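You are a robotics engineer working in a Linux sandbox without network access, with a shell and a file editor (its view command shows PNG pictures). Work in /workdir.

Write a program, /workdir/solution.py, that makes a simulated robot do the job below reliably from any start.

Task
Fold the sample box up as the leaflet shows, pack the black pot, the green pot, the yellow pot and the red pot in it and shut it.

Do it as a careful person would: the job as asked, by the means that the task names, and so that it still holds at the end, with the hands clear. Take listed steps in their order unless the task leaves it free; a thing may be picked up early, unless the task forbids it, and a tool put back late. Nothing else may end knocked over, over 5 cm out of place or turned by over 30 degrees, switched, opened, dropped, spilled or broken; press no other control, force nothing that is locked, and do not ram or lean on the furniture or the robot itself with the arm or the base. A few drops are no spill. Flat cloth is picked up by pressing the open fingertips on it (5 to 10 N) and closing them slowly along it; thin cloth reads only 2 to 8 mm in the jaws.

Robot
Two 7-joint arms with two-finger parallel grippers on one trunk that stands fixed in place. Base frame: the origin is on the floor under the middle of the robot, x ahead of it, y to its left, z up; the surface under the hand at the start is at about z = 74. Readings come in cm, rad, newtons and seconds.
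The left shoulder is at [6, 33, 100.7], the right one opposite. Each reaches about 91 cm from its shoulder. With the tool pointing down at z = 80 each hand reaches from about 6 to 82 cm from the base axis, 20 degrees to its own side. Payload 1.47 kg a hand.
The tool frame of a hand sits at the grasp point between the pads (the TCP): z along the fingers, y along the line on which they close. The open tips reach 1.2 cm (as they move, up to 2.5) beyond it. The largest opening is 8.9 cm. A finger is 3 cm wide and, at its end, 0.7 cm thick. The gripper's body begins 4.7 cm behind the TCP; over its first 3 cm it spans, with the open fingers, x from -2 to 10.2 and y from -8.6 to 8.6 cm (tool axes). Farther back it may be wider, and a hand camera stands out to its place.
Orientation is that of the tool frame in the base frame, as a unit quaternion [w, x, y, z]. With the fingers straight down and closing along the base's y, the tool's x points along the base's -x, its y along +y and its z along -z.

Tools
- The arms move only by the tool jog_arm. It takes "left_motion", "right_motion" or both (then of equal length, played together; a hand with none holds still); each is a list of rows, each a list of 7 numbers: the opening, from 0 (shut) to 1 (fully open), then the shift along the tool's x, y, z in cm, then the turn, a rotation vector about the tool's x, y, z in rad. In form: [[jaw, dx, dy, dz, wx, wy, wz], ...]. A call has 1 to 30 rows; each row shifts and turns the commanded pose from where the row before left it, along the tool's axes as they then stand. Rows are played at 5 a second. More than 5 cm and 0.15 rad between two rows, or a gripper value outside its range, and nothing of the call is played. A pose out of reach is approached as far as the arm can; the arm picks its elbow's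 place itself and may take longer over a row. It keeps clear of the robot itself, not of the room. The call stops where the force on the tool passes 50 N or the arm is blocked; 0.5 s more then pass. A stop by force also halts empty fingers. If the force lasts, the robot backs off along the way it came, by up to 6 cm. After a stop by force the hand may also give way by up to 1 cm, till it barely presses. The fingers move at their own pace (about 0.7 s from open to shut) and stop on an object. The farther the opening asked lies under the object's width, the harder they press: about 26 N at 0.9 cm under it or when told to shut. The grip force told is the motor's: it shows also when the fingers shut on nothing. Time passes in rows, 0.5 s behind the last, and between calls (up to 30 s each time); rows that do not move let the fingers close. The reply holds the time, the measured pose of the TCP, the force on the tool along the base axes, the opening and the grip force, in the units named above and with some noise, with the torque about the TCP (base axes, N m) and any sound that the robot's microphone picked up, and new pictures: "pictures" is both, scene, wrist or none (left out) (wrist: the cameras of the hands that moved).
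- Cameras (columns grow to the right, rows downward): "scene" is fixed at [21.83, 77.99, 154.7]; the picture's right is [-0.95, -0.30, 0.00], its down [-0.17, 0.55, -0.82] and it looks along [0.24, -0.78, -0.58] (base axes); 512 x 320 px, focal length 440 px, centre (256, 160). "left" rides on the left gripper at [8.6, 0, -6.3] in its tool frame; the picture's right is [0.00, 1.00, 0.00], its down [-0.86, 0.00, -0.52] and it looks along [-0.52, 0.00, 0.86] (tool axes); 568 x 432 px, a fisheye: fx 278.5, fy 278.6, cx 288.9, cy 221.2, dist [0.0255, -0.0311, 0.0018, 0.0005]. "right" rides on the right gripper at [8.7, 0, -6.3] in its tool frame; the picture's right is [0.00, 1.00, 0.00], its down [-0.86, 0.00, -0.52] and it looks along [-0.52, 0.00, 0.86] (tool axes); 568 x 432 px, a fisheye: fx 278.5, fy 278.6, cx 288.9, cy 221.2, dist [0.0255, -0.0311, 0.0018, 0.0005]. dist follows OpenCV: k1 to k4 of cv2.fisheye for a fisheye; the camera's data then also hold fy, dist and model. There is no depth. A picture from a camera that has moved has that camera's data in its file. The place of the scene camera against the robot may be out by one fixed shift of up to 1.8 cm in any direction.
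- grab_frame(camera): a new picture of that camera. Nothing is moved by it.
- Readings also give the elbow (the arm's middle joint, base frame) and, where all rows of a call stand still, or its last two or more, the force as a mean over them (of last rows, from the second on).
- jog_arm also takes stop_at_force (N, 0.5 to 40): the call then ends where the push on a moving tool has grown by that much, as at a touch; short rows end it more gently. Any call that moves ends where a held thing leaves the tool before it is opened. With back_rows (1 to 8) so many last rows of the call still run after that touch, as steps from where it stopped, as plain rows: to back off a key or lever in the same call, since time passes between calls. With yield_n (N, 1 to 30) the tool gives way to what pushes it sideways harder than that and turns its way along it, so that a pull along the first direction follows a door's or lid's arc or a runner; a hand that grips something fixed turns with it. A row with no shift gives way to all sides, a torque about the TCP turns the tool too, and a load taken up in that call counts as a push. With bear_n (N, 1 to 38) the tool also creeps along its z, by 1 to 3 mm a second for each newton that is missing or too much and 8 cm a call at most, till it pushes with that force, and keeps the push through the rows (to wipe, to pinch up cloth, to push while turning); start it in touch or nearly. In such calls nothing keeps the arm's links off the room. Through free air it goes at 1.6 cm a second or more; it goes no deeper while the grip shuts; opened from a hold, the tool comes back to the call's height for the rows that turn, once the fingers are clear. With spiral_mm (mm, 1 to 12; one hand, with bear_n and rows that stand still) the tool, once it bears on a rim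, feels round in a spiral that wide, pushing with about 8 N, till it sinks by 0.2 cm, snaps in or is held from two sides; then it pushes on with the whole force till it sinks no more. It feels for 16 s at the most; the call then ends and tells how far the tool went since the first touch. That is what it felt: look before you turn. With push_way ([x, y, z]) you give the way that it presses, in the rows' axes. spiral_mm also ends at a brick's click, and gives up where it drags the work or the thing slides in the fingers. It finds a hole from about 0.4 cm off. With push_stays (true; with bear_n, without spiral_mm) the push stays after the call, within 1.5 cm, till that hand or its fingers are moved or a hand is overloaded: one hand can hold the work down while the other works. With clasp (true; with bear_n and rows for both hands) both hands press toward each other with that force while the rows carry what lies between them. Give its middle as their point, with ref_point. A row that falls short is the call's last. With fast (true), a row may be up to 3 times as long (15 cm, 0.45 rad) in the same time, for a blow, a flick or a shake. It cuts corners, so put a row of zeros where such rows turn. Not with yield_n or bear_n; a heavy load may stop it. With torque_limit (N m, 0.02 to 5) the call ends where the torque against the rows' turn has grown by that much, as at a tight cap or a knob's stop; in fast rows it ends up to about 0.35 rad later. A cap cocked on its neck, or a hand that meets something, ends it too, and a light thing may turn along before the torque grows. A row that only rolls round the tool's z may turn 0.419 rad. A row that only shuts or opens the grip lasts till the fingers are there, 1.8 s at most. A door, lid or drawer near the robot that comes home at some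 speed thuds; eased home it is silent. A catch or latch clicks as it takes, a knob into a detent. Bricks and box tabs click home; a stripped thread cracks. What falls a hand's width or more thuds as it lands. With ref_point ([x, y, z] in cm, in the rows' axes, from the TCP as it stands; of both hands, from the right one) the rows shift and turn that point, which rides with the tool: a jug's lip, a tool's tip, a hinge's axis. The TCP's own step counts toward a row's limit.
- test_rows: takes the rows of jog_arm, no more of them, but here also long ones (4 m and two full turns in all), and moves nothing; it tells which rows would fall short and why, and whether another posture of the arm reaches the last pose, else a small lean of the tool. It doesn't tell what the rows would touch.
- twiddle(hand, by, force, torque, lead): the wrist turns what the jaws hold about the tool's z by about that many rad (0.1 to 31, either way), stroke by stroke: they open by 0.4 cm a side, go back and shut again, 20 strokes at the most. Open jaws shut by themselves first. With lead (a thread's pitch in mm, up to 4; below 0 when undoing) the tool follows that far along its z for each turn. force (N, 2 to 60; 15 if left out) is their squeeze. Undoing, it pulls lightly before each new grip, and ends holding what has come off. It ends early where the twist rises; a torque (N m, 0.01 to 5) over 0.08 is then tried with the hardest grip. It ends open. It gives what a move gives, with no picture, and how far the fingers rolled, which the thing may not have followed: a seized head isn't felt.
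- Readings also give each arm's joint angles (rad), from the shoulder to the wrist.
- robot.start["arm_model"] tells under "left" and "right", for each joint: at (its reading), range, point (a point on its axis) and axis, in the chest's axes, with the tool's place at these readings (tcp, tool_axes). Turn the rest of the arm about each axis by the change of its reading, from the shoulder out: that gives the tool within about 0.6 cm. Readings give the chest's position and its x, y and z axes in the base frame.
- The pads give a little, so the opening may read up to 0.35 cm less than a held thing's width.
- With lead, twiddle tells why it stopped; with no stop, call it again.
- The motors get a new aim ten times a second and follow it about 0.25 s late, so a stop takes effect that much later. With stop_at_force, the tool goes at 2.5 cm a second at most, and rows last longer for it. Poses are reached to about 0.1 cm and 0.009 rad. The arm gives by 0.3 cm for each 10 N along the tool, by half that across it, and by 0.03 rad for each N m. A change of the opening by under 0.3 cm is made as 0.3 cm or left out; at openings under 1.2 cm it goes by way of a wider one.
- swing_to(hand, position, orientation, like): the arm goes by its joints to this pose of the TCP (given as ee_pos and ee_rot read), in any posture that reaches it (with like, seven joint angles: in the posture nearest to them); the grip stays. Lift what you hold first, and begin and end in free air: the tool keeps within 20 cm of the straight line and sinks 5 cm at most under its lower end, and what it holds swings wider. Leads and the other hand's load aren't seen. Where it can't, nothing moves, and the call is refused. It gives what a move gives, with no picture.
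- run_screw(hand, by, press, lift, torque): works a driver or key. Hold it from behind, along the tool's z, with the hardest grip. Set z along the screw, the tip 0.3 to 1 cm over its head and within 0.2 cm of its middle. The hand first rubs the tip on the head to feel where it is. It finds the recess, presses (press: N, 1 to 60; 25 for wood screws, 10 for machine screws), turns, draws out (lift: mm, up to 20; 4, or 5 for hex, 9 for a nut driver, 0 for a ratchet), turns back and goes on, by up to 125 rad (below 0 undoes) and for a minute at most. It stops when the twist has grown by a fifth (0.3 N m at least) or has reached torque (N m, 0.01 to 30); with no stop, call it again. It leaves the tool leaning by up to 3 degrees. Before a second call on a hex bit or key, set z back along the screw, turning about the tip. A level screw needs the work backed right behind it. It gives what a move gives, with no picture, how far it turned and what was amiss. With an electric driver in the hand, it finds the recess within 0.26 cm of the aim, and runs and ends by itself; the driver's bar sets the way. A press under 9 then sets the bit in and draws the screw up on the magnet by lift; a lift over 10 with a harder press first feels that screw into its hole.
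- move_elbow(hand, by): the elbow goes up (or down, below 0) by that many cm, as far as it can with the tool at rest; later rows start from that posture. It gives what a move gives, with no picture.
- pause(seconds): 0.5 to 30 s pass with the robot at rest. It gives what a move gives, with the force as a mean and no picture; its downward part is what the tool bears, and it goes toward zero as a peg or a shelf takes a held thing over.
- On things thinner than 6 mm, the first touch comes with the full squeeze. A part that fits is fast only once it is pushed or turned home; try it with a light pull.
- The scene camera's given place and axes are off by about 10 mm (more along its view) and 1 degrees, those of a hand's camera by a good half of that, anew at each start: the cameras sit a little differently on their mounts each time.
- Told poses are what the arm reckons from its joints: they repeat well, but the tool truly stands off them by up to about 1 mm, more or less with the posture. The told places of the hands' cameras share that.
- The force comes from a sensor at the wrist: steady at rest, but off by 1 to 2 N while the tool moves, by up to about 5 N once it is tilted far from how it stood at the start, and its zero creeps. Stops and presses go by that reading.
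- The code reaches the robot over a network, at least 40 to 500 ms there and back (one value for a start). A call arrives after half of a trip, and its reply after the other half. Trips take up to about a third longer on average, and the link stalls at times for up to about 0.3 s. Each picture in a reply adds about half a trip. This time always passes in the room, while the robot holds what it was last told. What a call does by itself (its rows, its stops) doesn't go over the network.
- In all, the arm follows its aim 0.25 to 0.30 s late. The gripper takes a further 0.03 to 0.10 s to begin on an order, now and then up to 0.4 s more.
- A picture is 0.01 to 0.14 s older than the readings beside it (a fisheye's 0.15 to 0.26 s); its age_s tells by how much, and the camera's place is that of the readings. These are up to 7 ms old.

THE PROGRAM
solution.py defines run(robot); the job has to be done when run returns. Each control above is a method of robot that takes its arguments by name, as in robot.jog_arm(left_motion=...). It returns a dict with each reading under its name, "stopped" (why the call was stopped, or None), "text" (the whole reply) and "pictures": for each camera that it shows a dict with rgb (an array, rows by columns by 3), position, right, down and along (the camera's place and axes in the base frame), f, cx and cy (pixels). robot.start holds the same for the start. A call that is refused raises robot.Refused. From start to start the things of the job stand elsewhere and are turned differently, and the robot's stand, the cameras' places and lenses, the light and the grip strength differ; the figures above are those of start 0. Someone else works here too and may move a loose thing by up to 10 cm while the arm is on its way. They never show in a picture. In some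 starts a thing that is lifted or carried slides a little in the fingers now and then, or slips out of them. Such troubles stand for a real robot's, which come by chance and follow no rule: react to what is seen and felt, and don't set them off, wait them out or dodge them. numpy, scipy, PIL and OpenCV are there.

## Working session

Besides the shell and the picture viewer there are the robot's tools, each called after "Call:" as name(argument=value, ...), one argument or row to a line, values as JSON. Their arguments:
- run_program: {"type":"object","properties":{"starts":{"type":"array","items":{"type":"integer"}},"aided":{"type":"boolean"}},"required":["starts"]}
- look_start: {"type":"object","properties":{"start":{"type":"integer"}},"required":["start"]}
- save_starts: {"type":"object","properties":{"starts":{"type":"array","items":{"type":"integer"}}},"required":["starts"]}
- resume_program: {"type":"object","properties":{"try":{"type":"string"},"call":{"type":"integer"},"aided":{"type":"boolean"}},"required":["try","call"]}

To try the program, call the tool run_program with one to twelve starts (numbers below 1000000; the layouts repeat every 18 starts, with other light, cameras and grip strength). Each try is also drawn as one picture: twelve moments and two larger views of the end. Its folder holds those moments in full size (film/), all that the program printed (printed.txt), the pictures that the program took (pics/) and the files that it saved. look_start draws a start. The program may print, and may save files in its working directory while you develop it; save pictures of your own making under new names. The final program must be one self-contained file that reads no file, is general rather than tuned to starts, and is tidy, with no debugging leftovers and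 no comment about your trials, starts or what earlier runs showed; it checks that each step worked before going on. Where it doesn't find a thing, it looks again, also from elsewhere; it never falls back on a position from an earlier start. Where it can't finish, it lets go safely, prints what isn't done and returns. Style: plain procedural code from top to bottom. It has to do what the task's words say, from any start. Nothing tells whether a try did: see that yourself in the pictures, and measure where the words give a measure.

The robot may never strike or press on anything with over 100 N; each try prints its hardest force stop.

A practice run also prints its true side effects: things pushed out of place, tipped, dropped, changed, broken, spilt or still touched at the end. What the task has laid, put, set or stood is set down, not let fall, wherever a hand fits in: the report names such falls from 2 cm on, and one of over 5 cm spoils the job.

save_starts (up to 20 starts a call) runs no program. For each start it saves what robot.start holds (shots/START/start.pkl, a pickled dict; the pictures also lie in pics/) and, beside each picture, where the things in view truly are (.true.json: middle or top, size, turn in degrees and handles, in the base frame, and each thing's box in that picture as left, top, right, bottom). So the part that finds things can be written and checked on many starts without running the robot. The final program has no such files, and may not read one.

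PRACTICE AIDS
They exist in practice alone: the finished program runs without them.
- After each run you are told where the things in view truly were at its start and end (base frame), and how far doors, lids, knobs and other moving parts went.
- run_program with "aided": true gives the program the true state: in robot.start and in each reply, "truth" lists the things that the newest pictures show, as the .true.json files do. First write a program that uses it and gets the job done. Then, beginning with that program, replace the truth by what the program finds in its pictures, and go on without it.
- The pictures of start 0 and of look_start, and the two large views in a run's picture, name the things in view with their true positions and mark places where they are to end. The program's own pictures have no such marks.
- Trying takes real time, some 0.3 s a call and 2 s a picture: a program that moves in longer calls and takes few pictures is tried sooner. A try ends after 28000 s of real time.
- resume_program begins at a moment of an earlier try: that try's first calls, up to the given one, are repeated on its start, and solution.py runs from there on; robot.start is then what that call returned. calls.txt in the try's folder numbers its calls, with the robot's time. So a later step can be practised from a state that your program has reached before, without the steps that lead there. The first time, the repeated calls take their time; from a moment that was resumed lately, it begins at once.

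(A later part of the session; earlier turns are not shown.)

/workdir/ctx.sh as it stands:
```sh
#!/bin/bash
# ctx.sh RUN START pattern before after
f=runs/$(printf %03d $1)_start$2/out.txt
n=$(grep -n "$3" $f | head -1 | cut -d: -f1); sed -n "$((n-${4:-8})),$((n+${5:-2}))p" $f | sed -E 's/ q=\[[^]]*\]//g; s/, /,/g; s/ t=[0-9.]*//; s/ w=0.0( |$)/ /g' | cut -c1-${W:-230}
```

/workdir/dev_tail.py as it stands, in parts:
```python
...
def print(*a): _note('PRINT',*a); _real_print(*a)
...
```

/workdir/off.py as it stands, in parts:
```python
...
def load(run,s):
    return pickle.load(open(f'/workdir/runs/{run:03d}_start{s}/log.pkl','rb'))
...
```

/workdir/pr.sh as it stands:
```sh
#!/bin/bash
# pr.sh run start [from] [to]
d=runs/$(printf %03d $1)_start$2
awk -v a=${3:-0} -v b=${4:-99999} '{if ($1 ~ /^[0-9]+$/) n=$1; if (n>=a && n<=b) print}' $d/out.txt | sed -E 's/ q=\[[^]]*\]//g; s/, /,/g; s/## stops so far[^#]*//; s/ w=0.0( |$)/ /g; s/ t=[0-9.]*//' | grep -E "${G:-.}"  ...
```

```bash
cd /workdir && echo == 36; cut -c1-330 runs/070_start36/out.txt | sed 's/, /,/g'; echo; echo == 36 old; head -n 14 runs/069_start36/out.txt | cut -c1-330| sed 's/, /,/g'; echo == 58; W=220 ./ctx.sh 70 58 'passed its limit' 14 4
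```

```text
== 36
1 t=5.0 find_blank.survey.swing | l tip=[-5.02,26.03,31.2] e=[-5.2,15.9,8.4] F=[-0.1,-0.1,-0.1] w=8.88 q=[-0.1,-0.5,0.3,2.2,0.1,1.4,1.1]
2 t=10.1 find_blank.survey.swing | r tip=[-5.02,-26.02,31.16] e=[-4.2,7.6,3.6] F=[-0.3,0.1,0.0] w=8.88 q=[-0.1,-0.5,0.2,2.2,0.1,1.4,1.1]
3 t=11.9 survey.survey_views.travel | l tip=[0.01,19.93,27.96] e=[0.0,-0.1,-0.0] F=[-0.1,0.2,-0.2] w=0.0 q=[-0.2,-0.3,0.5,2.1,0.1,1.3,1.8] | r tip=[0.0,-19.95,28.06] e=[0.0,0.1,0.1] F=[-0.5,0.0,0.0] w=0.0 q=[-0.2,-0.3,0.4,2.1,0.1,1.3,1.8]
4 survey.survey_views.snap TRUE  box=[45.7,-18.4],-165.0
5 survey.survey_views.snap TRUE  box=[45.7,-18.4],-165.0
6 t=16.2 survey.survey_views.travel | l tip=[14.52,-23.49,22.01] e=[-0.1,-0.0,0.0] F=[0.1,-0.2,0.1] w=0.0 q=[-0.0,-0.0,0.6,2.2,-0.3,0.7,0.8] | r tip=[6.35,7.39,22.06] e=[0.1,0.0,0.1] F=[-0.0,-0.2,0.0] w=0.0 q=[-0.0,-0.2,0.2,2.4,-0.1,0.6,0.3]
7 survey.survey_views.snap TRUE  box=[45.7,-18.4],-165.0
8 survey.survey_views.snap TRUE  box=[45.7,-18.4],-165.0
9 t=18.7 survey.feel_table.travel | l tip=[-0.35,-3.6,15.14] e=[-0.3,-0.5,12.1] F=[-1.0,-0.3,2.6] w=0.0 q=[0.4,0.6,0.6,1.4,-0.4,1.2,1.4] STOP stopped in row 9 (right hand): the force on the tool passed its limit at 50 N (the readings are from after the
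PRINT Gave up: a move was stopped (stopped in row 9 (right hand): the force on the tool passed its limit at 50 N (the readings are from after the stop); the commanded pose is now the measured one)
PRINT Not done: find blank,fold walls,fold lid,pack pots,shut box
10 t=19.5 let_go | r tip=[6.28,7.4,22.0] e=[0.0,0.2,-0.2] F=[0.0,0.0,-0.3] w=0.0 q=[-0.0,-0.2,0.2,2.4,-0.1,0.6,0.3]
11 t=20.3 let_go | l tip=[-0.16,-3.99,14.15] e=[0.1,0.4,-1.0] F=[-0.2,-0.1,-0.2] w=0.0 q=[0.4,0.6,0.6,1.5,-0.4,1.2,1.4]

== 36 old
1 t=5.0 find_blank.survey.swing | l tip=[-4.99,26.02,31.18] e=[-5.2,15.9,8.4] F=[-0.1,0.0,0.0] w=8.88 q=[-0.1,-0.5,0.3,2.2,0.1,1.4,1.1]
2 t=10.1 find_blank.survey.swing | r tip=[-4.99,-25.96,31.22] e=[-4.2,7.6,3.7] F=[-0.4,0.1,0.1] w=8.88 q=[-0.1,-0.5,0.2,2.2,0.1,1.4,1.1]
3 t=11.8 survey.survey_views.travel | l tip=[-0.05,19.97,28.04] e=[-0.0,-0.0,0.0] F=[-0.1,0.0,-0.3] w=0.0 q=[-0.2,-0.3,0.5,2.1,0.1,1.3,1.8] | r tip=[-0.03,-20.0,27.98] e=[-0.0,0.0,-0.0] F=[-0.3,0.1,-0.1] w=0.0 q=[-0.2,-0.3,0.4,2.1,0.1,1.3,1.8]
4 survey.survey_views.snap TRUE  box=[45.7,-18.4],-165.0
5 survey.survey_views.snap TRUE  box=[45.7,-18.4],-165.0
6 t=16.1 survey.survey_views.travel | l tip=[14.63,-23.58,21.91] e=[0.0,0.0,-0.1] F=[-0.0,-0.3,0.0] w=0.0 q=[-0.0,-0.0,0.6,2.2,-0.3,0.7,0.8] | r tip=[6.28,7.37,21.96] e=[-0.0,0.0,-0.0] F=[-0.1,-0.1,-0.1] w=0.0 q=[0.0,-0.2,0.2,2.4,-0.1,0.5,0.3]
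7 survey.survey_views.snap TRUE  box=[45.7,-18.4],-165.0
8 survey.survey_views.snap TRUE  box=[45.7,-18.4],-165.0
9 t=19.3 survey.feel_table.travel | l tip=[0.11,-4.15,2.93] e=[0.1,0.2,-0.1] F=[-0.0,0.1,0.2] w=0.0 q=[0.4,0.8,0.6,1.6,-0.5,1.0,1.4]
10 t=22.5 find_blank.survey.feel_table | l tip=[0.12,-4.11,0.25] e=[0.1,0.1,3.3] F=[-0.1,-0.1,0.5] w=0.0 q=[0.5,0.8,0.5,1.6,-0.5,0.9,1.4] STOP stopped in row 13 (left hand): the force on the tool changed by as much as was asked; the commanded pose now l
11 t=24.3 survey.feel_table.travel | l tip=[0.08,-4.09,15.33] e=[-0.0,-0.0,0.0] F=[0.0,0.0,-0.2] w=0.0 q=[0.4,0.6,0.6,1.4,-0.4,1.2,1.4]
12 t=26.7 survey.survey_views.travel | l tip=[6.89,-25.55,13.06] e=[0.0,-0.0,0.1] F=[0.0,0.0,-0.2] w=0.0 q=[0.0,0.1,0.6,2.1,-0.1,0.9,1.4] | r tip=[-1.43,5.35,13.0] e=[0.0,-0.0,-0.0] F=[-0.3,0.0,0.0] w=0.0 q=[-0.1,-0.1,0.3,2.4,0.0,0.9,1.0]
13 survey.survey_views.snap TRUE  box=[45.7,-18.4],-165.0
14 survey.survey_views.snap TRUE  box=[45.7,-18.4],-165.0
== 58
189 look.go_to_lookouts.travel | l tip=[-5.41,19.94,18.97] e=[0.1,-0.1,-0.0] F=[0.2,0.5,0.3] | r tip=[-5.43,-10.07,18.97] e=[0.1,-0.1,-0.0] F=[0.1,0.1,-0.1] 
190 work.look.snap TRUE sL=89 eRF=90 eLF=90 eLB=93 fw=89 wt=88 iw=91 box=[39.6,-8.0],-4.0
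191 work.look.snap TRUE sL=89 eRF=90 eLF=90 eLB=93 fw=89 wt=88 iw=91 box=[39.6,-8.0],-4.0
   FIT [39.5,-8.15,-4.27] 560 0.99 fw=90 wt=90 iw=97 ns=89 nfe=93 nbe=89 fs=88 ffe=92 fbe=90 0.8s 
192 hold_down.come_down.travel | l tip=[-11.9,22.97,9.03] e=[0.1,-0.0,-0.0] F=[0.1,0.6,0.3] | r tip=[5.51,21.38,9.19] e=[-0.0,0.0,-0.0] F=[-0.0,0.1,-0.1] 
193 hold_down.come_down.move | l tip=[-11.91,22.96,2.18] e=[0.1,-0.0,-0.0] F=[0.1,0.6,0.3] | r tip=[5.48,21.26,1.89] e=[-0.1,-0.1,-0.0] F=[-0.0,0.1,-0.1] 
194 hold_down.press.move | r tip=[5.31,20.99,0.53] e=[0.2,0.1,1.3] F=[-3.7,-4.7,21.1] 
195 hold_down.press.move | r tip=[5.31,20.98,0.48] e=[0.5,0.5,2.3] F=[-4.0,-4.2,32.8] 
196 hold_down.press.move | r tip=[5.34,21.01,0.46] e=[0.7,0.6,2.5] F=[-3.1,-3.8,36.3] 
197 lift_edge.feel_edge.move | l tip=[-11.93,22.94,0.29] e=[0.2,-0.1,0.2] F=[0.7,2.6,8.5] 
198 lift_edge.feel_edge.move | l tip=[-14.13,22.93,0.17] e=[0.1,-0.1,-0.0] F=[0.2,0.5,0.3] 
199 lift_edge.feel_edge.move | l tip=[-13.37,22.98,0.13] e=[-0.4,0.1,-0.2] F=[-10.5,1.7,3.6] 
200 lift_edge.feel_edge.move | l tip=[-13.38,22.92,0.0] e=[-0.1,-0.1,0.0] F=[-3.5,1.6,3.0] 
201 fold_panel.lift_edge.move | l tip=[-13.35,22.94,0.06] e=[-1.1,0.3,-0.3] F=[-25.4,1.7,8.1] 
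202 fold_panel.lift_edge.move | l tip=[-11.54,23.06,3.36] e=[-0.5,0.1,0.3] F=[-2.9,1.8,0.1] STOP stopped in row 28 (left hand): the force on the tool passed its limit at 50 N (the readings are from after the
PRINT fold_wing: a move was stopped (stopped in row 28 (left hand): the force on the tool passed its limit at 50 N (the readings are from after the stop); the commanded pose is now the measured one)
203 work.attempt.let_go | l tip=[-11.48,22.9,11.06] e=[0.0,-0.2,0.1] F=[-0.0,0.6,0.2] 
204 work.attempt.let_go | r tip=[5.56,21.06,10.8] e=[-0.0,0.0,-0.2] F=[0.1,0.1,-0.4] 
205 look.go_to_lookouts.travel | l tip=[-5.53,19.95,19.02] e=[-0.0,-0.0,0.0] F=[0.1,0.6,0.2] | r tip=[-5.34,-10.05,19.04] e=[0.2,-0.1,0.0] F=[0.4,0.2,-0.2] 
```

```bash
cd /workdir && G='FIT|PRINT|set_down|slide_box|carry' W=170 ./pr.sh 70 67 | head -n 90
```

```text
   FIT [36.35,-13.69,18.3] 1152 1.0  6.3s {'left': [0.19,0.05,-0.66,-0.74,0.2,0.35],'right': [0.0,-0.2,-0.61,-0.55,0.19,-0.3]}
   FIT [36.31,-13.72,18.32] 514 1.0  0.4s 
   FIT [36.34,-13.68,18.19] 444 1.0  1.6s 
27 put_aside.carry.move | l tip=[25.79,-32.31,3.95] e=[0.0,0.1,0.1] F=[0.1,-0.3,-0.5] w=3.94
28 attempt.put_aside.set_down | l tip=[25.77,-32.3,1.21] e=[0.0,0.0,-0.0] F=[-0.1,-0.1,-0.4] w=3.94
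29 attempt.put_aside.set_down | l tip=[25.78,-32.3,1.07] e=[0.0,0.0,0.0] F=[-0.1,-0.1,-0.5] w=3.94
30 attempt.put_aside.set_down | l tip=[25.75,-32.32,0.85] e=[-0.0,0.1,0.0] F=[-0.1,0.1,-0.5] w=3.94
31 attempt.put_aside.set_down | l tip=[25.79,-32.29,0.73] e=[0.0,0.0,0.1] F=[-0.2,0.0,1.7] w=3.94
32 attempt.put_aside.set_down | l tip=[25.8,-32.28,0.77] e=[0.0,0.0,0.0] F=[-0.2,0.0,0.0] w=4.93
33 attempt.put_aside.set_down | l tip=[25.75,-32.28,8.75] e=[-0.0,0.0,-0.0] F=[-0.3,-0.1,-0.1] w=4.93
   FIT [36.37,-13.66,18.19] 444 1.0  1.0s 
43 put_aside.carry.move | l tip=[29.38,-23.75,3.86] e=[0.1,0.1,-0.0] F=[-0.3,0.1,-0.2] w=3.91
44 attempt.put_aside.set_down | l tip=[29.27,-23.73,1.24] e=[0.0,0.0,-0.1] F=[-0.2,-0.1,-0.5] w=3.91
45 attempt.put_aside.set_down | l tip=[29.25,-23.74,1.13] e=[-0.0,0.0,-0.0] F=[-0.1,-0.0,-0.6] w=3.91
46 attempt.put_aside.set_down | l tip=[29.24,-23.75,0.92] e=[-0.0,0.0,-0.0] F=[-0.2,-0.1,-0.6] w=3.91
47 attempt.put_aside.set_down | l tip=[29.25,-23.73,0.69] e=[-0.0,0.0,-0.0] F=[-0.2,0.2,-0.7] w=3.91
48 attempt.put_aside.set_down | l tip=[29.26,-23.71,0.67] e=[0.0,0.0,0.1] F=[-1.4,-1.0,3.0] w=3.91
49 attempt.put_aside.set_down | l tip=[29.26,-23.72,0.79] e=[0.0,0.0,0.1] F=[-0.2,-0.1,-0.2] w=4.9
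50 attempt.put_aside.set_down | l tip=[29.27,-23.74,8.57] e=[0.0,0.0,-0.1] F=[-0.3,-0.1,0.2] w=4.9
   FIT [36.37,-13.67,18.22] 444 1.0  0.3s 
   FIT [36.29,-13.74,18.48] 514 1.0 fs=86 ffe=-11 fbe=-11 0.5s 
   FIT [36.3,-13.69,18.53] 473 0.99 fs=87 ffe=-11 fbe=-11 0.4s 
78 attempt.slide_box.travel | r tip=[-2.0,26.04,23.99] e=[0.0,-0.0,-0.0] F=[-0.1,0.3,-0.2] 
79 slide_box.come_down.travel | l tip=[8.29,0.03,9.02] e=[-0.1,-0.1,-0.0] F=[-0.2,-0.3,0.0] w=3.47
80 slide_box.come_down.move | l tip=[8.36,-0.02,2.47] e=[-0.0,0.0,-0.0] F=[0.0,-0.3,0.4] w=3.47
81 attempt.slide_box.move | l tip=[8.34,-0.02,2.45] e=[-0.0,0.0,-0.0] F=[-0.4,-0.4,0.3] w=0.27
82 attempt.slide_box.move | l tip=[16.72,-15.18,2.58] e=[-0.0,0.0,-0.0] F=[-0.1,-0.0,-0.2] w=0.27 | r tip=[-1.3,6.22,23.96] e=[0.0,-0.0,-0.0] F=[0.4,0.4,-0.5] 
83 attempt.slide_box.move | l tip=[8.32,-0.02,2.59] e=[-0.0,0.0,-0.0] F=[-0.2,-0.1,0.1] w=3.47
   FIT [39.13,6.1,0.19] 459 0.98 fs=87 ffe=-12 fbe=-11 0.5s 
88 attempt.slide_box.travel | r tip=[-1.97,25.99,24.02] e=[0.0,0.0,0.0] F=[0.8,-0.1,-0.5] 
89 slide_box.come_down.travel | l tip=[8.3,0.04,9.07] e=[-0.1,-0.0,0.0] F=[-0.2,-0.2,0.1] w=3.47
90 slide_box.come_down.move | l tip=[8.34,0.07,2.55] e=[-0.0,-0.1,0.1] F=[-0.2,-0.1,0.3] w=3.47
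91 attempt.slide_box.move | l tip=[8.32,0.06,2.51] e=[-0.0,-0.1,0.0] F=[-0.3,-0.3,0.1] w=0.27
92 attempt.slide_box.move | l tip=[8.23,0.23,2.57] e=[0.0,-0.1,-0.0] F=[-0.1,-0.3,0.2] w=0.27 | r tip=[-2.2,26.13,23.92] e=[0.0,-0.1,-0.1] F=[0.3,-0.2,-0.1] 
93 attempt.slide_box.move | l tip=[8.36,0.11,2.58] e=[0.0,-0.1,-0.0] F=[0.0,-0.4,0.2] w=3.47
   FIT [39.21,5.85,0.28] 448 0.97 fs=87 ffe=-12 fbe=-11 0.5s 
97 attempt.slide_box.travel | r tip=[-2.03,26.02,23.97] e=[-0.0,-0.0,-0.0] F=[0.5,-0.3,-0.1] 
98 slide_box.come_down.travel | l tip=[8.31,0.15,9.06] e=[-0.1,-0.1,0.0] F=[-0.2,-0.3,0.0] w=3.47
99 slide_box.come_down.move | l tip=[8.29,0.11,2.45] e=[-0.1,-0.1,-0.0] F=[-0.3,-0.3,0.1] w=3.47
100 attempt.slide_box.move | l tip=[8.28,0.11,2.44] e=[-0.1,-0.1,-0.0] F=[-0.5,-0.5,0.1] w=0.27
101 attempt.slide_box.move | l tip=[8.07,0.06,2.55] e=[-0.1,-0.2,-0.0] F=[-0.4,-0.2,0.3] w=0.27 | r tip=[-2.32,25.89,23.96] e=[0.0,-0.1,-0.0] F=[0.3,-0.1,-0.1] 
102 attempt.slide_box.move | l tip=[8.28,0.17,2.56] e=[-0.1,-0.2,-0.0] F=[-0.4,-0.2,0.2] w=3.47
   FIT [39.13,5.9,0.27] 447 0.97 fs=87 ffe=-12 fbe=-11 0.5s 
106 attempt.slide_box.travel | r tip=[-2.05,26.02,23.97] e=[-0.1,-0.0,-0.0] F=[0.4,0.0,-0.2] 
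107 slide_box.come_down.travel | l tip=[8.22,0.17,8.96] e=[-0.1,-0.2,-0.1] F=[-0.3,-0.3,0.1] w=3.47
108 slide_box.come_down.travel | l tip=[8.34,-0.02,9.07] e=[-0.0,0.0,0.0] F=[-0.1,-0.2,0.1] w=3.47
109 slide_box.come_down.move | l tip=[8.38,-0.03,2.47] e=[0.0,0.0,-0.0] F=[-0.4,-0.0,0.0] w=3.47
110 attempt.slide_box.move | l tip=[8.37,-0.03,2.46] e=[0.0,0.0,-0.0] F=[-0.6,-0.1,-0.1] w=0.27
111 attempt.slide_box.move | l tip=[8.21,-0.12,2.55] e=[-0.0,0.0,-0.0] F=[-0.3,0.1,-0.1] w=0.27 | r tip=[-2.28,25.95,24.05] e=[-0.0,-0.1,0.0] F=[0.6,-0.2,-0.4] 
112 attempt.slide_box.move | l tip=[8.34,-0.05,2.56] e=[-0.0,0.0,-0.0] F=[-0.3,-0.1,0.0] w=3.47
   FIT [39.18,6.06,0.11] 450 0.97 fs=87 ffe=-12 fbe=-11 0.5s 
116 attempt.slide_box.travel | r tip=[-1.97,26.07,24.01] e=[0.0,-0.1,0.0] F=[0.2,-0.1,-0.7] 
117 slide_box.come_down.travel | l tip=[8.33,-0.05,9.03] e=[-0.0,0.0,-0.0] F=[-0.1,-0.2,0.1] w=3.47
118 slide_box.come_down.move | l tip=[8.34,-0.03,2.42] e=[-0.0,0.0,-0.1] F=[-0.1,-0.1,0.1] w=3.47
119 attempt.slide_box.move | l tip=[8.32,-0.03,2.4] e=[-0.0,0.0,-0.1] F=[-0.2,-0.2,0.1] w=0.27
120 attempt.slide_box.move | l tip=[8.25,0.01,2.48] e=[0.1,0.1,-0.1] F=[-0.4,-0.2,0.1] w=0.27 | r tip=[-2.18,26.13,24.02] e=[0.0,-0.1,0.0] F=[0.4,-0.4,-0.2] 
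121 attempt.slide_box.move | l tip=[8.28,-0.05,2.51] e=[-0.1,0.0,-0.1] F=[-0.1,-0.1,0.1] w=3.47
   FIT [39.29,5.99,0.16] 435 0.98 fs=87 ffe=-12 fbe=-11 0.5s 
125 attempt.slide_box.travel | r tip=[-2.01,26.04,23.99] e=[-0.0,-0.0,-0.0] F=[-0.1,-0.2,-0.4] 
126 slide_box.come_down.travel | l tip=[8.3,-0.04,8.96] e=[-0.1,0.0,-0.1] F=[0.1,-0.2,0.1] w=3.47
127 slide_box.come_down.move | l tip=[8.36,-0.05,2.38] e=[-0.0,0.1,-0.1] F=[0.0,-0.1,0.1] w=3.47
128 attempt.slide_box.move | l tip=[8.34,-0.06,2.37] e=[-0.0,0.1,-0.1] F=[-0.3,-0.0,0.1] w=0.27
129 attempt.slide_box.move | l tip=[8.01,-0.09,2.49] e=[-0.1,0.1,-0.1] F=[0.0,0.0,0.0] w=0.27 | r tip=[-2.3,26.02,24.0] e=[0.1,-0.1,-0.0] F=[0.5,-0.4,-0.3] 
130 attempt.slide_box.move | l tip=[8.29,-0.1,2.5] e=[-0.1,0.1,-0.1] F=[-0.1,-0.3,-0.1] w=3.47
   FIT [39.12,5.98,0.46] 483 0.97 fs=87 ffe=-12 fbe=-11 0.4s 
134 attempt.slide_box.travel | r tip=[-1.96,26.08,24.04] e=[0.0,-0.1,0.0] F=[0.3,-0.5,-0.1] 
135 slide_box.come_down.travel | l tip=[8.26,0.03,8.9] e=[-0.1,-0.0,-0.1] F=[-0.2,-0.0,-0.1] w=3.47
136 slide_box.come_down.move | l tip=[8.27,-0.01,2.31] e=[-0.1,0.0,-0.2] F=[-0.1,-0.2,-0.1] w=3.47
137 attempt.slide_box.move | l tip=[8.27,-0.03,2.39] e=[-0.1,0.0,-0.1] F=[-0.9,-0.1,3.8] w=0.27
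138 attempt.slide_box.move | l tip=[8.21,0.02,2.46] e=[-0.0,0.0,-0.1] F=[-0.3,-0.1,-0.3] w=0.27 | r tip=[-2.28,25.96,24.03] e=[0.0,0.0,0.0] F=[0.2,-0.3,-0.3] 
139 attempt.slide_box.move | l tip=[8.32,-0.02,2.47] e=[-0.0,0.0,-0.1] F=[0.0,-0.2,-0.1] w=3.47
   FIT [39.11,5.99,0.07] 462 0.97 fs=87 ffe=-12 fbe=-11 0.5s 
143 attempt.slide_box.travel | r tip=[-1.97,26.03,24.04] e=[0.0,-0.0,0.0] F=[0.4,-0.1,-0.3] 
144 slide_box.come_down.travel | l tip=[8.29,-0.03,8.82] e=[-0.1,0.0,-0.2] F=[0.0,-0.3,0.1] w=3.47
145 slide_box.come_down.travel | l tip=[8.38,0.02,9.14] e=[0.0,-0.0,0.1] F=[-0.1,-0.3,0.3] w=3.47
146 slide_box.come_down.move | l tip=[8.42,-0.01,2.53] e=[0.1,-0.0,0.0] F=[-0.1,-0.1,0.0] w=3.47
147 attempt.slide_box.move | l tip=[8.41,-0.01,2.51] e=[0.0,-0.0,0.0] F=[-0.1,-0.2,-0.1] w=0.27
148 attempt.slide_box.move | l tip=[8.29,-0.03,2.6] e=[0.0,0.0,0.0] F=[-0.1,-0.1,0.3] w=0.27 | r tip=[-2.09,26.02,24.04] e=[0.0,-0.1,0.0] F=[0.1,-0.2,-0.3] 
149 attempt.slide_box.move | l tip=[8.4,-0.02,2.61] e=[0.0,0.0,0.0] F=[0.1,-0.4,0.2] w=3.47
   FIT [39.24,6.03,-0.08] 458 0.97 fs=87 ffe=-12 fbe=-11 0.5s 
153 attempt.slide_box.travel | r tip=[-2.03,26.04,24.05] e=[-0.0,-0.1,0.0] F=[0.4,-0.1,-0.2] 
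154 slide_box.come_down.travel | l tip=[8.4,0.09,9.05] e=[0.0,-0.1,0.0] F=[-0.3,-0.4,0.2] w=3.47
155 slide_box.come_down.move | l tip=[8.4,-0.01,2.48] e=[0.0,0.0,-0.0] F=[-0.2,-0.3,0.1] w=3.47
156 attempt.slide_box.move | l tip=[8.38,-0.01,2.47] e=[0.0,0.0,-0.0] F=[-0.5,-0.3,0.2] w=0.27
157 attempt.slide_box.move | l tip=[8.1,0.03,2.56] e=[-0.0,-0.0,-0.0] F=[0.1,0.1,0.3] w=0.27 | r tip=[-2.14,26.06,24.03] e=[0.1,-0.0,0.0] F=[0.4,-0.2,-0.3] 
158 attempt.slide_box.move | l tip=[8.33,0.01,2.57] e=[-0.0,-0.0,-0.0] F=[0.2,-0.1,0.3] w=3.47
   FIT [39.19,5.99,0.15] 466 0.97 fs=87 ffe=-12 fbe=-11 1.0s 
162 attempt.slide_box.travel | r tip=[-1.97,25.99,23.98] e=[0.0,0.0,-0.0] F=[0.5,-0.3,-0.5] 
163 slide_box.come_down.travel | l tip=[8.38,0.04,9.01] e=[0.0,-0.1,-0.0] F=[-0.3,-0.1,0.3] w=3.47
164 slide_box.come_down.move | l tip=[8.37,-0.02,2.46] e=[0.0,0.0,-0.0] F=[-0.5,-0.3,0.2] w=3.47
```

```bash
cd /workdir && cat > t20.py <<'EOF'
import pickle,glob,sys
for run in sys.argv[1:]:
  for d in sorted(glob.glob(f'runs/{int(run):03d}_start*')):
    L=pickle.load(open(d+'/log.pkl','rb'))
    s=int(d.split('start')[1])
    print(d,s%18,L[-1]['now'].get('edge'),round(L[-1]['now']['table'],2))
EOF
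python t20.py 69 70; python t18.py 70 | cut -c1-200; G='TRUE' ./pr.sh 70 58 185 210
```

```text
runs/069_start36 0 30.0 73.95
runs/069_start39 3 20.0 73.99
runs/069_start49 13 20.0 73.97
runs/069_start53 17 25.0 73.98
runs/069_start55 1 19.75 73.99
runs/069_start58 4 19.75 73.98
runs/069_start62 8 35.0 73.99
runs/069_start64 10 30.0 73.97
runs/069_start65 11 24.75 73.97
runs/069_start68 14 34.75 73.98
runs/069_start69 15 24.75 73.98
runs/069_start74 2 34.75 73.93
runs/070_start36 0 None 74.0
runs/070_start41 5 29.75 74.03
runs/070_start42 6 29.75 74.07
runs/070_start43 7 24.75 73.84
runs/070_start45 9 29.5 73.92
runs/070_start48 12 24.75 73.97
runs/070_start52 16 34.75 73.99
runs/070_start53 17 25.0 73.99
runs/070_start57 3 19.75 74.0
runs/070_start58 4 19.75 73.98
runs/070_start62 8 35.0 73.99
runs/070_start67 13 19.75 73.93
Fside 11 ok 11 mean [ 0.28  6.75 -0.26 -0.22  0.62 20.24  1.89 18.9  35.65] min [ 0.22  5.2  -0.3  -0.26  0.3  18.7   0.    4.5  34.  ] max [ 0.3   8.5  -0.22 -0.18  0.7  22.    3.5  22.1  37.8 ]
Fwing 10 ok 10 mean [ 0.3   6.54 -0.27 -0.2   0.71 20.95  0.88 18.3  36.18] min [ 0.17  3.6  -0.3  -0.25  0.6  19.4  -0.2   5.6  34.3 ] max [ 0.46  8.9  -0.22 -0.13  0.8  22.4   3.   20.6  37.7 ]
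Nside 10 ok 10 mean [ 0.28  7.   -0.25 -0.22 -0.38 19.66  3.22 19.08 36.71] min [ 0.24  4.6  -0.3  -0.28 -0.5  16.2   0.2   7.7  35.2 ] max [ 0.3  13.6  -0.18 -0.15 -0.3  22.8   7.7  36.4  38.  ]
Nwing 10 ok 10 mean [ 0.29  6.57 -0.26 -0.22 -0.36 21.76  4.38 24.17 36.56] min [ 0.21  0.3  -0.31 -0.26 -0.4  19.   -0.2   3.4  33.5 ] max [ 0.41 11.8  -0.23 -0.14 -0.3  27.1  14.8  35.3  38.2 ]
flap 10 ok 10 mean [ 3.000e-01  6.720e+00 -2.800e-01 -2.400e-01  3.000e-02  1.992e+01
  2.350e+00  1.852e+01  3.644e+01] min [ 0.19  1.7  -0.3  -0.28 -0.1  18.3   0.3   3.8  34.5 ] max [ 0.45 12.5  -0.24 -0.15  0.2  22.2   5.4  25.1  38.2 ]
front 10 ok 10 mean [ 0.29  4.41 -0.28 -0.2   0.04 18.13  0.13 17.54 27.69] min [ 0.18  1.   -0.33 -0.25 -0.1  14.1  -0.5   5.7  25.3 ] max [ 0.39 11.2  -0.21 -0.09  0.2  19.9   0.8  22.   31.6 ]
190 work.look.snap TRUE sL=89 eRF=90 eLF=90 eLB=93 fw=89 wt=88 iw=91 box=[39.6,-8.0],-4.0
191 work.look.snap TRUE sL=89 eRF=90 eLF=90 eLB=93 fw=89 wt=88 iw=91 box=[39.6,-8.0],-4.0
206 work.look.snap TRUE sL=89 eRF=90 eLF=90 eLB=93 fw=89 wt=88 iw=91 wL=26 box=[39.8,-7.9],-5.0
207 work.look.snap TRUE sL=89 eRF=90 eLF=90 eLB=93 fw=89 wt=88 iw=91 wL=26 box=[39.8,-7.9],-5.0
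```

```bash
cd /workdir && python - <<'EOF'
import pickle,numpy as np,cv2
L=pickle.load(open('runs/070_start67/log.pkl','rb'))
m=L[-1]['now']['bare table']
pics=[l['r']['pictures'] for l in L if l['name']=='grab_frame'][:6]
ims=[cv2.resize(np.asarray(list(p.values())[0]['rgb'])[...,::-1],(426,324)) for p in pics]
top=np.vstack([np.hstack(ims[:3]),np.hstack(ims[3:])])
mm=cv2.resize(cv2.cvtColor(m[::-1,::-1]*255,cv2.COLOR_GRAY2BGR),(640,440))
cv2.imwrite('/tmp/v.png',np.vstack([top,np.hstack([mm,np.zeros((440,1278-640,3),np.uint8)])]))
print([(i*0.25,m[i].sum()*0.25) for i in range(40,100,4)])
EOF
```

```text
[(10.0, np.float64(0.0)), (11.0, np.float64(0.0)), (12.0, np.float64(0.0)), (13.0, np.float64(0.0)), (14.0, np.float64(0.0)), (15.0, np.float64(0.0)), (16.0, np.float64(0.0)), (17.0, np.float64(0.0)), (18.0, np.float64(0.0)), (19.0, np.float64(0.0)), (20.0, np.float64(81.0)), (21.0, np.float64(109.25)), (22.0, np.float64(107.0)), (23.0, np.float64(102.25)), (24.0, np.float64(95.5))]
```

View /tmp/v.png

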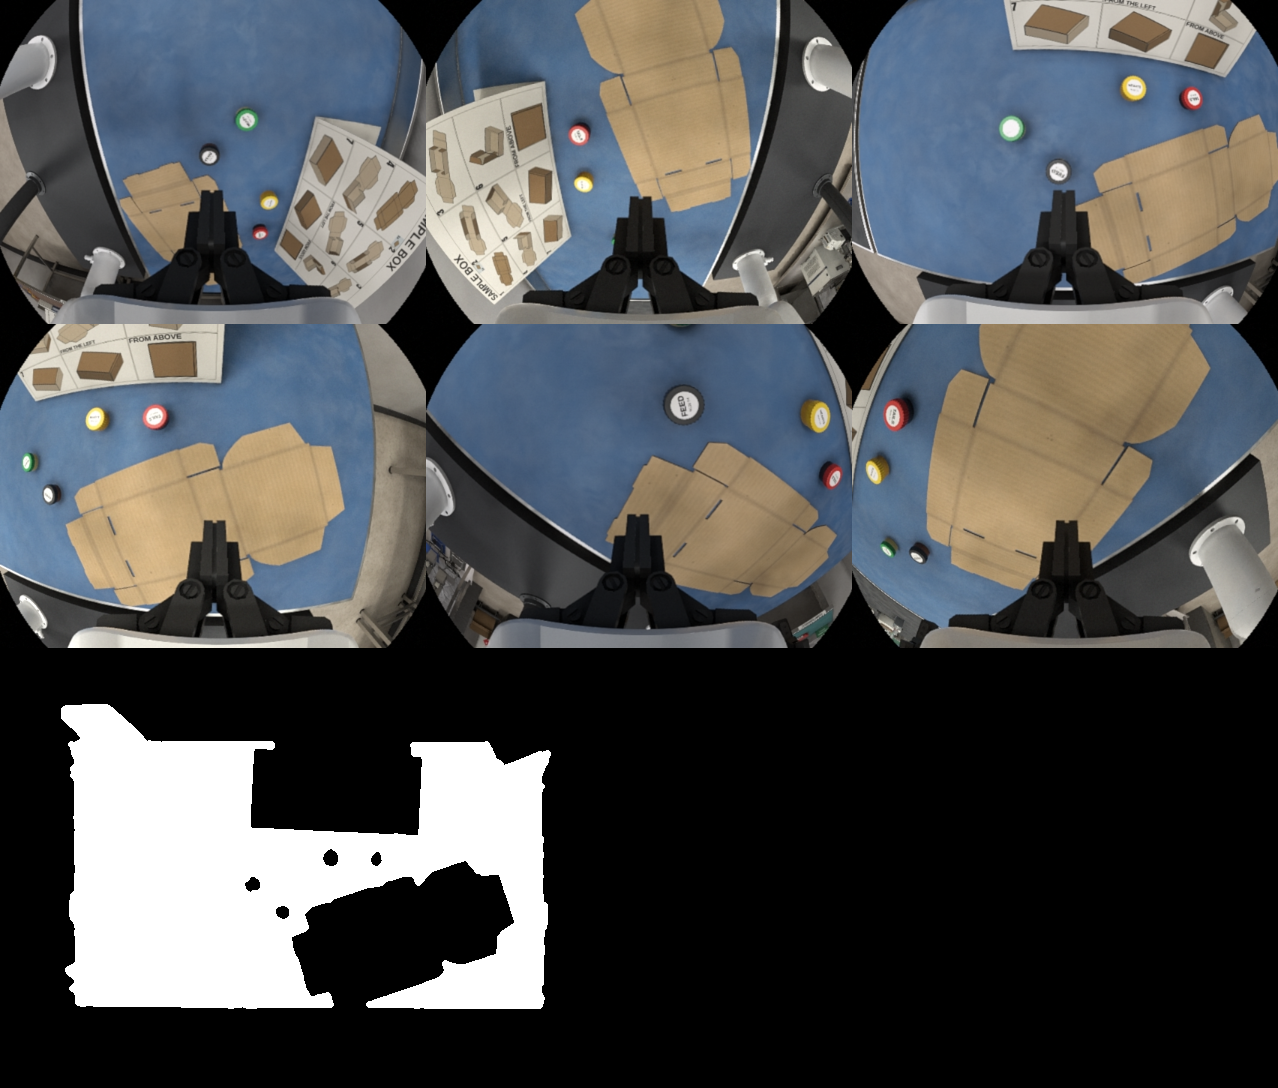

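```bash
cd /workdir && cat > t21.py <<'EOF'
# hand-hand clearance along the rows
import pickle,glob,sys,numpy as np,collections
from scipy.spatial.transform import Rotation as Ro
def P(r,h):
    w,x,y,z=r[h+'_ee_rot']; return np.array(r[h+'_ee_pos'],float),Ro.from_quat([x,y,z,w]).as_matrix()
S=[((0,0,1.5),1.3),((0,0,-1.5),1.8),((0,2.5,-5),2.5),((0,-2.5,-5),2.5),((0,0,-9),4.2),((0,0,-13),4.2),((0,0,-17),4.2),((0,0,-21),4.2),((4.5,0,-7),3),((8.6,0,-7.5),2.8)]
C=np.array([s[0] for s in S],float);Rr=np.array([s[1] for s in S])
def balls(p,A,el):
    c=C@A.T+p; w=p-A[:,2]*23
    f=np.array([w+(el-w)*t for t in np.linspace(0,1,8)])
    return np.vstack([c,f]),np.concatenate([Rr,np.full(8,4.0)])
res=collections.defaultdict(list)
for run in sys.argv[1:]:
  for d in sorted(glob.glob(f'runs/{int(run):03d}_start*')):
    L=[l for l in pickle.load(open(d+'/log.pkl','rb')) if l['name']!='grab_frame']
    for a,b in zip(L,L[1:]):
        if b['name']!='jog_arm': continue
        st={h:P(a['r'],h) for h in ('left','right')}
        n=max(len(b['kw'].get(h+'_motion',[])) for h in st)
        best=99
        for i in range(n):
            B=[]
            for h in st:
                rows=b['kw'].get(h+'_motion')
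                p,A=st[h]
                if rows: r=np.array(rows[i]); p=p+A@r[1:4]; A=A@Ro.from_rotvec(r[4:]).as_matrix(); st[h]=(p,A)
                el=np.array(a['r'][h+'_elbow'])*(1-(i+1)/n)+np.array(b['r'][h+'_elbow'])*(i+1)/n
                B.append(balls(p,A,el))
            D=np.linalg.norm(B[0][0][:,None]-B[1][0][None],axis=2)-B[0][1][:,None]-B[1][1][None]
            if D.min()<best: best=D.min(); w=np.unravel_index(D.argmin(),D.shape)
        res[b['tag']].append((round(best,1),d[5:],b['n'],int(w[0]),int(w[1])))
for k,v in sorted(res.items(),key=lambda kv:min(kv[1])):
    v.sort()
    if v[0][0]<7: print(f'{k:45s}',len(v),'median',v[len(v)//2][0],[tuple(map(str,x)) for x in v[:3]].__repr__().replace("'",""))
EOF
python t21.py 57 69 70
```

```text
hold_down.come_down.travel                    345 median 7.9 [(0.7, 057_start22, 219, 4, 9), (0.7, 057_start37, 291, 4, 9), (0.8, 057_start27, 199, 4, 9)]
fold_front.lock_front.move                    170 median 4.1 [(0.9, 070_start58, 164, 10, 13), (1.3, 057_start22, 175, 10, 13), (1.3, 057_start56, 183, 7, 13)]
survey.feel_table.travel                      76 median 11.5 [(1.0, 069_start36, 9, 7, 6), (1.1, 070_start36, 9, 7, 6), (1.2, 069_start36, 11, 7, 6)]
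let_go                                        7 median 19.8 [(1.1, 070_start36, 10, 7, 6), (1.2, 070_start36, 11, 10, 6), (16.5, 070_start67, 188, 9, 3)]
hold_down.come_down.move                      322 median 7.9 [(1.7, 069_start58, 313, 12, 10), (1.8, 069_start58, 287, 12, 10), (2.1, 069_start58, 260, 12, 10)]
work.attempt.let_go                           35 median 7.6 [(2.3, 069_start58, 333, 13, 10), (2.7, 069_start58, 307, 13, 10), (2.8, 069_start58, 280, 12, 10)]
lock_front.press.move                         289 median 4.0 [(2.5, 057_start56, 185, 10, 13), (2.5, 057_start56, 194, 10, 13), (2.6, 057_start56, 199, 10, 13)]
look.go_to_lookouts.travel                    522 median 9.0 [(2.5, 069_start58, 334, 12, 10), (2.7, 069_start58, 308, 12, 10), (2.9, 069_start58, 281, 12, 10)]
find_blank.survey.feel_table                  35 median 11.7 [(2.6, 069_start36, 10, 10, 3), (2.9, 057_start18, 11, 10, 3), (6.3, 069_start49, 10, 10, 3)]
shut_lid.tuck_flap.move                       102 median 3.9 [(2.6, 069_start49, 396, 4, 4), (2.6, 069_start53, 389, 4, 4), (2.6, 069_start68, 357, 4, 4)]
lift_edge.feel_edge.move                      1286 median 8.0 [(2.9, 069_start58, 317, 12, 10), (3.1, 069_start58, 264, 12, 10), (3.1, 069_start58, 322, 12, 10)]
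hold_down.press.move                          829 median 8.9 [(3.0, 069_start58, 314, 12, 10), (3.2, 069_start58, 288, 12, 10), (3.3, 069_start58, 261, 12, 10)]
fold_front.lock_front.squeeze                 146 median 4.0 [(3.1, 057_start56, 187, 10, 13), (3.2, 057_start56, 188, 10, 13), (3.4, 057_start25, 155, 10, 13)]
survey.survey_views.travel                    108 median 22.0 [(3.9, 069_start36, 12, 7, 6), (4.3, 057_start18, 13, 7, 6), (7.6, 069_start49, 12, 7, 6)]
attempt.fold_ears.move                        408 median 5.4 [(4.1, 069_start36, 160, 3, 3), (4.2, 069_start53, 130, 2, 2), (4.2, 069_start62, 104, 2, 2)]
fold_inward.fold_panel.move                   276 median 6.2 [(4.6, 069_start53, 253, 9, 4), (4.7, 057_start174, 212, 4, 9), (4.7, 057_start37, 311, 4, 9)]
fold_panel.lift_edge.move                     566 median 7.0 [(4.8, 069_start74, 207, 9, 4), (4.9, 057_start22, 210, 9, 4), (4.9, 057_start56, 217, 9, 4)]
fold_flap.fold_panel.move                     66 median 6.4 [(5.0, 069_start36, 289, 2, 4), (5.2, 057_start27, 240, 4, 3), (5.2, 057_start33, 267, 4, 3)]
fold_front.roll_front.squeeze                 180 median 8.4 [(5.2, 069_start53, 197, 2, 3), (5.3, 057_start21, 197, 2, 3), (5.5, 057_start22, 173, 2, 3)]
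fold_panel.push_up.move                       171 median 7.1 [(5.4, 057_start56, 225, 9, 3), (5.7, 057_start22, 212, 9, 3), (5.7, 057_start25, 182, 9, 3)]
fold_ears.square_side.move                    136 median 7.9 [(5.8, 069_start36, 164, 4, 3), (5.8, 069_start69, 95, 2, 4), (5.8, 069_start74, 125, 2, 4)]
attempt.raise_lid.move                        264 median 19.1 [(6.0, 057_start25, 242, 5, 11), (6.1, 057_start25, 241, 5, 11), (6.2, 057_start31, 341, 11, 5)]
fold_front.raise_front.move                   102 median 7.0 [(6.1, 057_start56, 172, 4, 4), (6.1, 070_start43, 143, 4, 4), (6.2, 057_start174, 141, 4, 4)]
roll_front.squeeze.move                       16 median 6.3 [(6.1, 069_start53, 177, 2, 3), (6.2, 057_start18, 175, 2, 3), (6.2, 057_start21, 198, 2, 3)]
fold_front.pinch_front.squeeze                34 median 6.7 [(6.5, 057_start22, 174, 2, 3), (6.5, 057_start56, 182, 2, 3), (6.6, 057_start21, 199, 2, 3)]
look_for_pots.go_to_lookouts.travel           392 median 19.9 [(6.9, 057_start25, 301, 2, 3), (6.9, 057_start37, 405, 2, 3), (7.0, 057_start27, 313, 2, 3)]
```

```bash
cd /workdir && W=200 ./pr.sh 57 22 216 220; W=200 ./pr.sh 70 58 162 166;  W=200 ./pr.sh 69 58 310 314; python - <<'EOF'
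import pickle,numpy as np
L=pickle.load(open('/workdir/runs/070_start58/log.pkl','rb'))
m=L[-1]['now']['arm model']['left']
print(np.round(m['point'],1),np.round(m['axis'],2),m['tcp'],m['tool_axes'])
for l in L:
    if l['n'] in (164,165): print({k:v for k,v in l['r'].items() if 'elbow' in k or 'ee_' in k or 'joint' in k})
EOF
```

```text
216 look.go_to_lookouts.travel | l tip=[-5.47,19.83,18.92] e=[0.0,-0.2,-0.1] F=[0.0,0.0,0.4] | r tip=[-5.44,-10.05,18.95] e=[0.1,-0.0,-0.1] F=[0.3,0.8,0.3] 
217 work.look.snap TRUE sL=89 eRF=90 eLF=90 eLB=94 fw=89 wt=88 iw=91 wL=93 box=[39.6,-7.8],-5.0
218 work.look.snap TRUE sL=89 eRF=90 eLF=90 eLB=94 fw=89 wt=88 iw=91 wL=93 box=[39.6,-7.8],-5.0
   FIT [39.6,-7.78,-4.7] 482 0.98 fw=89 wt=90 iw=90 ns=89 nw=92 nfe=99 nbe=94 fs=89 ffe=92 fbe=91 0.4s 
219 hold_down.come_down.travel | l tip=[12.09,22.83,9.0] e=[0.1,-0.2,-0.1] F=[-0.5,-0.0,0.2] | r tip=[-3.01,22.39,9.13] e=[-0.0,-0.1,-0.0] F=[0.4,0.6,0.4] 
220 hold_down.come_down.move | l tip=[12.1,22.76,2.1] e=[0.1,-0.2,-0.1] F=[-0.1,-0.2,0.4] | r tip=[-3.07,22.34,1.85] e=[-0.1,-0.1,-0.0] F=[0.5,0.5,0.4] 
162 fold_front.roll_front.squeeze | l tip=[-0.26,2.76,0.73] e=[0.4,-0.3,1.6] F=[-7.3,3.1,36.1] | r tip=[3.93,-7.33,1.14] e=[-0.1,0.2,0.0] F=[-1.3,5.5,-0.4] w=2.83
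163 fold_front.pinch_front.squeeze | r tip=[3.89,-8.21,1.06] e=[-0.1,0.2,-0.3] F=[1.4,6.9,-5.3] w=0.94
164 fold_front.lock_front.move | l tip=[-5.01,-8.37,7.44] e=[0.0,-0.1,-0.1] F=[-0.0,0.6,0.2] 
165 fold_front.lock_front.move | l tip=[-5.0,-8.35,6.21] e=[0.0,-0.1,-0.0] F=[-0.1,0.8,0.3] 
166 lock_front.press.move | l tip=[-5.09,-8.38,5.67] e=[0.2,-0.3,1.0] F=[-2.3,1.5,18.1] 
310 work.look.snap TRUE sL=89 eRF=90 eLF=90 eLB=93 fw=89 wt=86 iw=93 wL=95 box=[39.3,-7.8],-5.0
311 work.look.snap TRUE sL=89 eRF=90 eLF=90 eLB=93 fw=89 wt=86 iw=93 wL=95 box=[39.3,-7.8],-5.0
   FIT [39.26,-7.89,-4.72] 562 0.99 fw=89 wt=90 iw=98 ns=89 nw=94 nfe=92 nbe=91 fs=88 fw=7 ffe=91 fbe=93 0.9s 
312 hold_down.come_down.travel | l tip=[12.01,23.02,9.1] e=[0.0,0.0,0.0] F=[0.1,0.5,0.0] | r tip=[-3.0,22.48,9.0] e=[-0.0,0.0,-0.1] F=[0.4,-0.7,-0.2] 
313 hold_down.come_down.move | l tip=[12.05,23.04,2.21] e=[0.0,0.0,0.0] F=[0.2,0.4,0.2] | r tip=[-3.05,22.4,1.77] e=[-0.1,-0.0,-0.1] F=[0.2,-0.6,0.3] 
314 hold_down.press.move | r tip=[-3.19,22.16,0.62] e=[0.2,0.3,1.4] F=[-3.4,-6.4,24.7] 
[[ 6.  33.   0. ]
 [ 6.  33.   0. ]
 [ 4.  34.  29.2]
 [ 8.6 31.4 29.6]
 [38.7 13.6 26.9]
 [38.7 13.6 26.9]
 [45.2  9.7 17.2]] [[ 0.    0.   -1.  ]
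 [ 0.46  0.89  0.  ]
 [ 0.07 -0.04 -1.  ]
 [ 0.51  0.86  0.  ]
 [-0.82  0.48  0.3 ]
 [ 0.51  0.86 -0.  ]
 [ 0.    0.    1.  ]] [45.24, 9.71, 2.23] [[-1.0, -0.0006, 0.0005], [-0.0006, 1.0, -0.0004], [-0.0005, -0.0004, -1.0]]
{'left_ee_pos': [33.49, -15.91, 83.85], 'left_ee_rot': [0.051, 0.73, 0.68, 0.049], 'left_joint angles': [-1.023, -0.918, 1.883, 1.855, 0.902, 1.028, 2.033], 'left_elbow': [-2.41, 9.69, 117.21], 'right_ee_pos': [43.51, -16.7, 77.75], 'right_ee_rot': [-0.003, 0.991, -0.037, -0.13], 'right_joint angles': [0.328, 0.293, 0.037, 2.244, 0.127, 0.846, 0.342], 'right_elbow': [18.7, -28.5, 127.2], "left joints allow a turn about the tool's z of": [5.76, -1.047]}
{'left_ee_pos': [33.5, -15.89, 82.62], 'left_ee_rot': [0.051, 0.73, 0.68, 0.049], 'left_joint angles': [-1.031, -0.934, 1.906, 1.861, 0.923, 1.007, 2.025], 'left_elbow': [-2.4, 9.4, 116.8], 'right_ee_pos': [43.51, -16.7, 77.75], 'right_ee_rot': [-0.003, 0.991, -0.037, -0.13], 'right_joint angles': [0.328, 0.293, 0.037, 2.244, 0.127, 0.846, 0.342], 'right_elbow': [18.7, -28.5, 127.2], "left joints allow a turn about the tool's z of": [5.76, -1.047]}
```

```bash
cd /workdir && python - <<'EOF'
s=open('t21.py').read()
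s=s.replace("""    c=C@A.T+p; w=p-A[:,2]*23
""","""    c=C@A.T+p; w=p-A[:,2]*24.7; u=el-w; u-=A[:,2]*(u@A[:,2]); w=w+7.6*u/np.linalg.norm(u)
""").replace("((0,0,-21),4.2)","((0,0,-22),4.2)")
open('t21.py','w').write(s)
EOF
python t21.py 57 69 70 | head -n 18
```

```text
fold_front.lock_front.move                    170 median 4.1 [(0.2, 070_start58, 164, 7, 12), (0.6, 069_start58, 165, 7, 12), (0.7, 057_start22, 175, 7, 12)]
hold_down.come_down.travel                    345 median 7.9 [(0.7, 057_start22, 219, 4, 9), (0.7, 057_start37, 291, 4, 9), (0.8, 057_start27, 199, 4, 9)]
survey.feel_table.travel                      76 median 11.4 [(0.9, 069_start36, 9, 7, 6), (1.0, 070_start36, 9, 7, 6), (1.1, 069_start36, 11, 7, 6)]
hold_down.come_down.move                      322 median 7.9 [(1.0, 069_start58, 313, 11, 7), (1.1, 069_start58, 287, 11, 7), (1.4, 069_start58, 260, 11, 7)]
let_go                                        7 median 19.8 [(1.0, 070_start36, 11, 7, 6), (1.1, 070_start36, 10, 7, 6), (16.5, 070_start67, 188, 9, 3)]
lift_edge.feel_edge.move                      1286 median 7.6 [(1.5, 069_start58, 317, 11, 7), (1.6, 069_start58, 264, 11, 7), (1.6, 069_start58, 322, 11, 7)]
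hold_down.press.move                          829 median 8.7 [(1.8, 069_start58, 314, 11, 7), (2.0, 069_start58, 261, 11, 7), (2.0, 069_start58, 288, 11, 7)]
work.attempt.let_go                           35 median 7.1 [(1.8, 069_start58, 333, 11, 7), (2.1, 069_start58, 307, 11, 7), (2.2, 069_start58, 280, 11, 7)]
look.go_to_lookouts.travel                    522 median 9.0 [(2.1, 069_start58, 334, 11, 7), (2.2, 069_start58, 308, 11, 7), (2.5, 069_start58, 281, 11, 7)]
lock_front.press.move                         289 median 4.0 [(2.1, 070_start58, 176, 7, 12), (2.1, 070_start58, 181, 7, 12), (2.2, 057_start25, 162, 7, 12)]
find_blank.survey.feel_table                  35 median 11.6 [(2.5, 069_start36, 10, 7, 3), (2.8, 057_start18, 11, 7, 3), (6.1, 069_start49, 10, 7, 3)]
fold_front.lock_front.squeeze                 146 median 4.0 [(2.6, 057_start25, 155, 7, 12), (2.7, 057_start25, 156, 7, 12), (2.7, 070_start58, 169, 7, 12)]
shut_lid.tuck_flap.move                       102 median 3.9 [(2.6, 069_start49, 396, 4, 4), (2.6, 069_start53, 389, 4, 4), (2.6, 069_start68, 357, 4, 4)]
fold_panel.lift_edge.move                     566 median 6.6 [(3.1, 057_start96, 249, 11, 7), (3.3, 057_start96, 250, 11, 7), (3.4, 057_start37, 307, 11, 7)]
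survey.survey_views.travel                    108 median 22.0 [(3.9, 069_start36, 12, 7, 6), (4.3, 057_start18, 13, 7, 6), (7.6, 069_start49, 12, 7, 6)]
attempt.fold_ears.move                        408 median 5.4 [(4.1, 069_start36, 160, 3, 3), (4.2, 069_start53, 130, 2, 2), (4.2, 069_start62, 104, 2, 2)]
fold_inward.fold_panel.move                   276 median 6.2 [(4.6, 069_start53, 253, 9, 4), (4.7, 057_start174, 212, 4, 9), (4.7, 057_start37, 311, 4, 9)]
fold_flap.fold_panel.move                     66 median 6.4 [(5.0, 069_start36, 289, 2, 4), (5.2, 057_start27, 240, 4, 3), (5.2, 057_start33, 267, 4, 3)]
```

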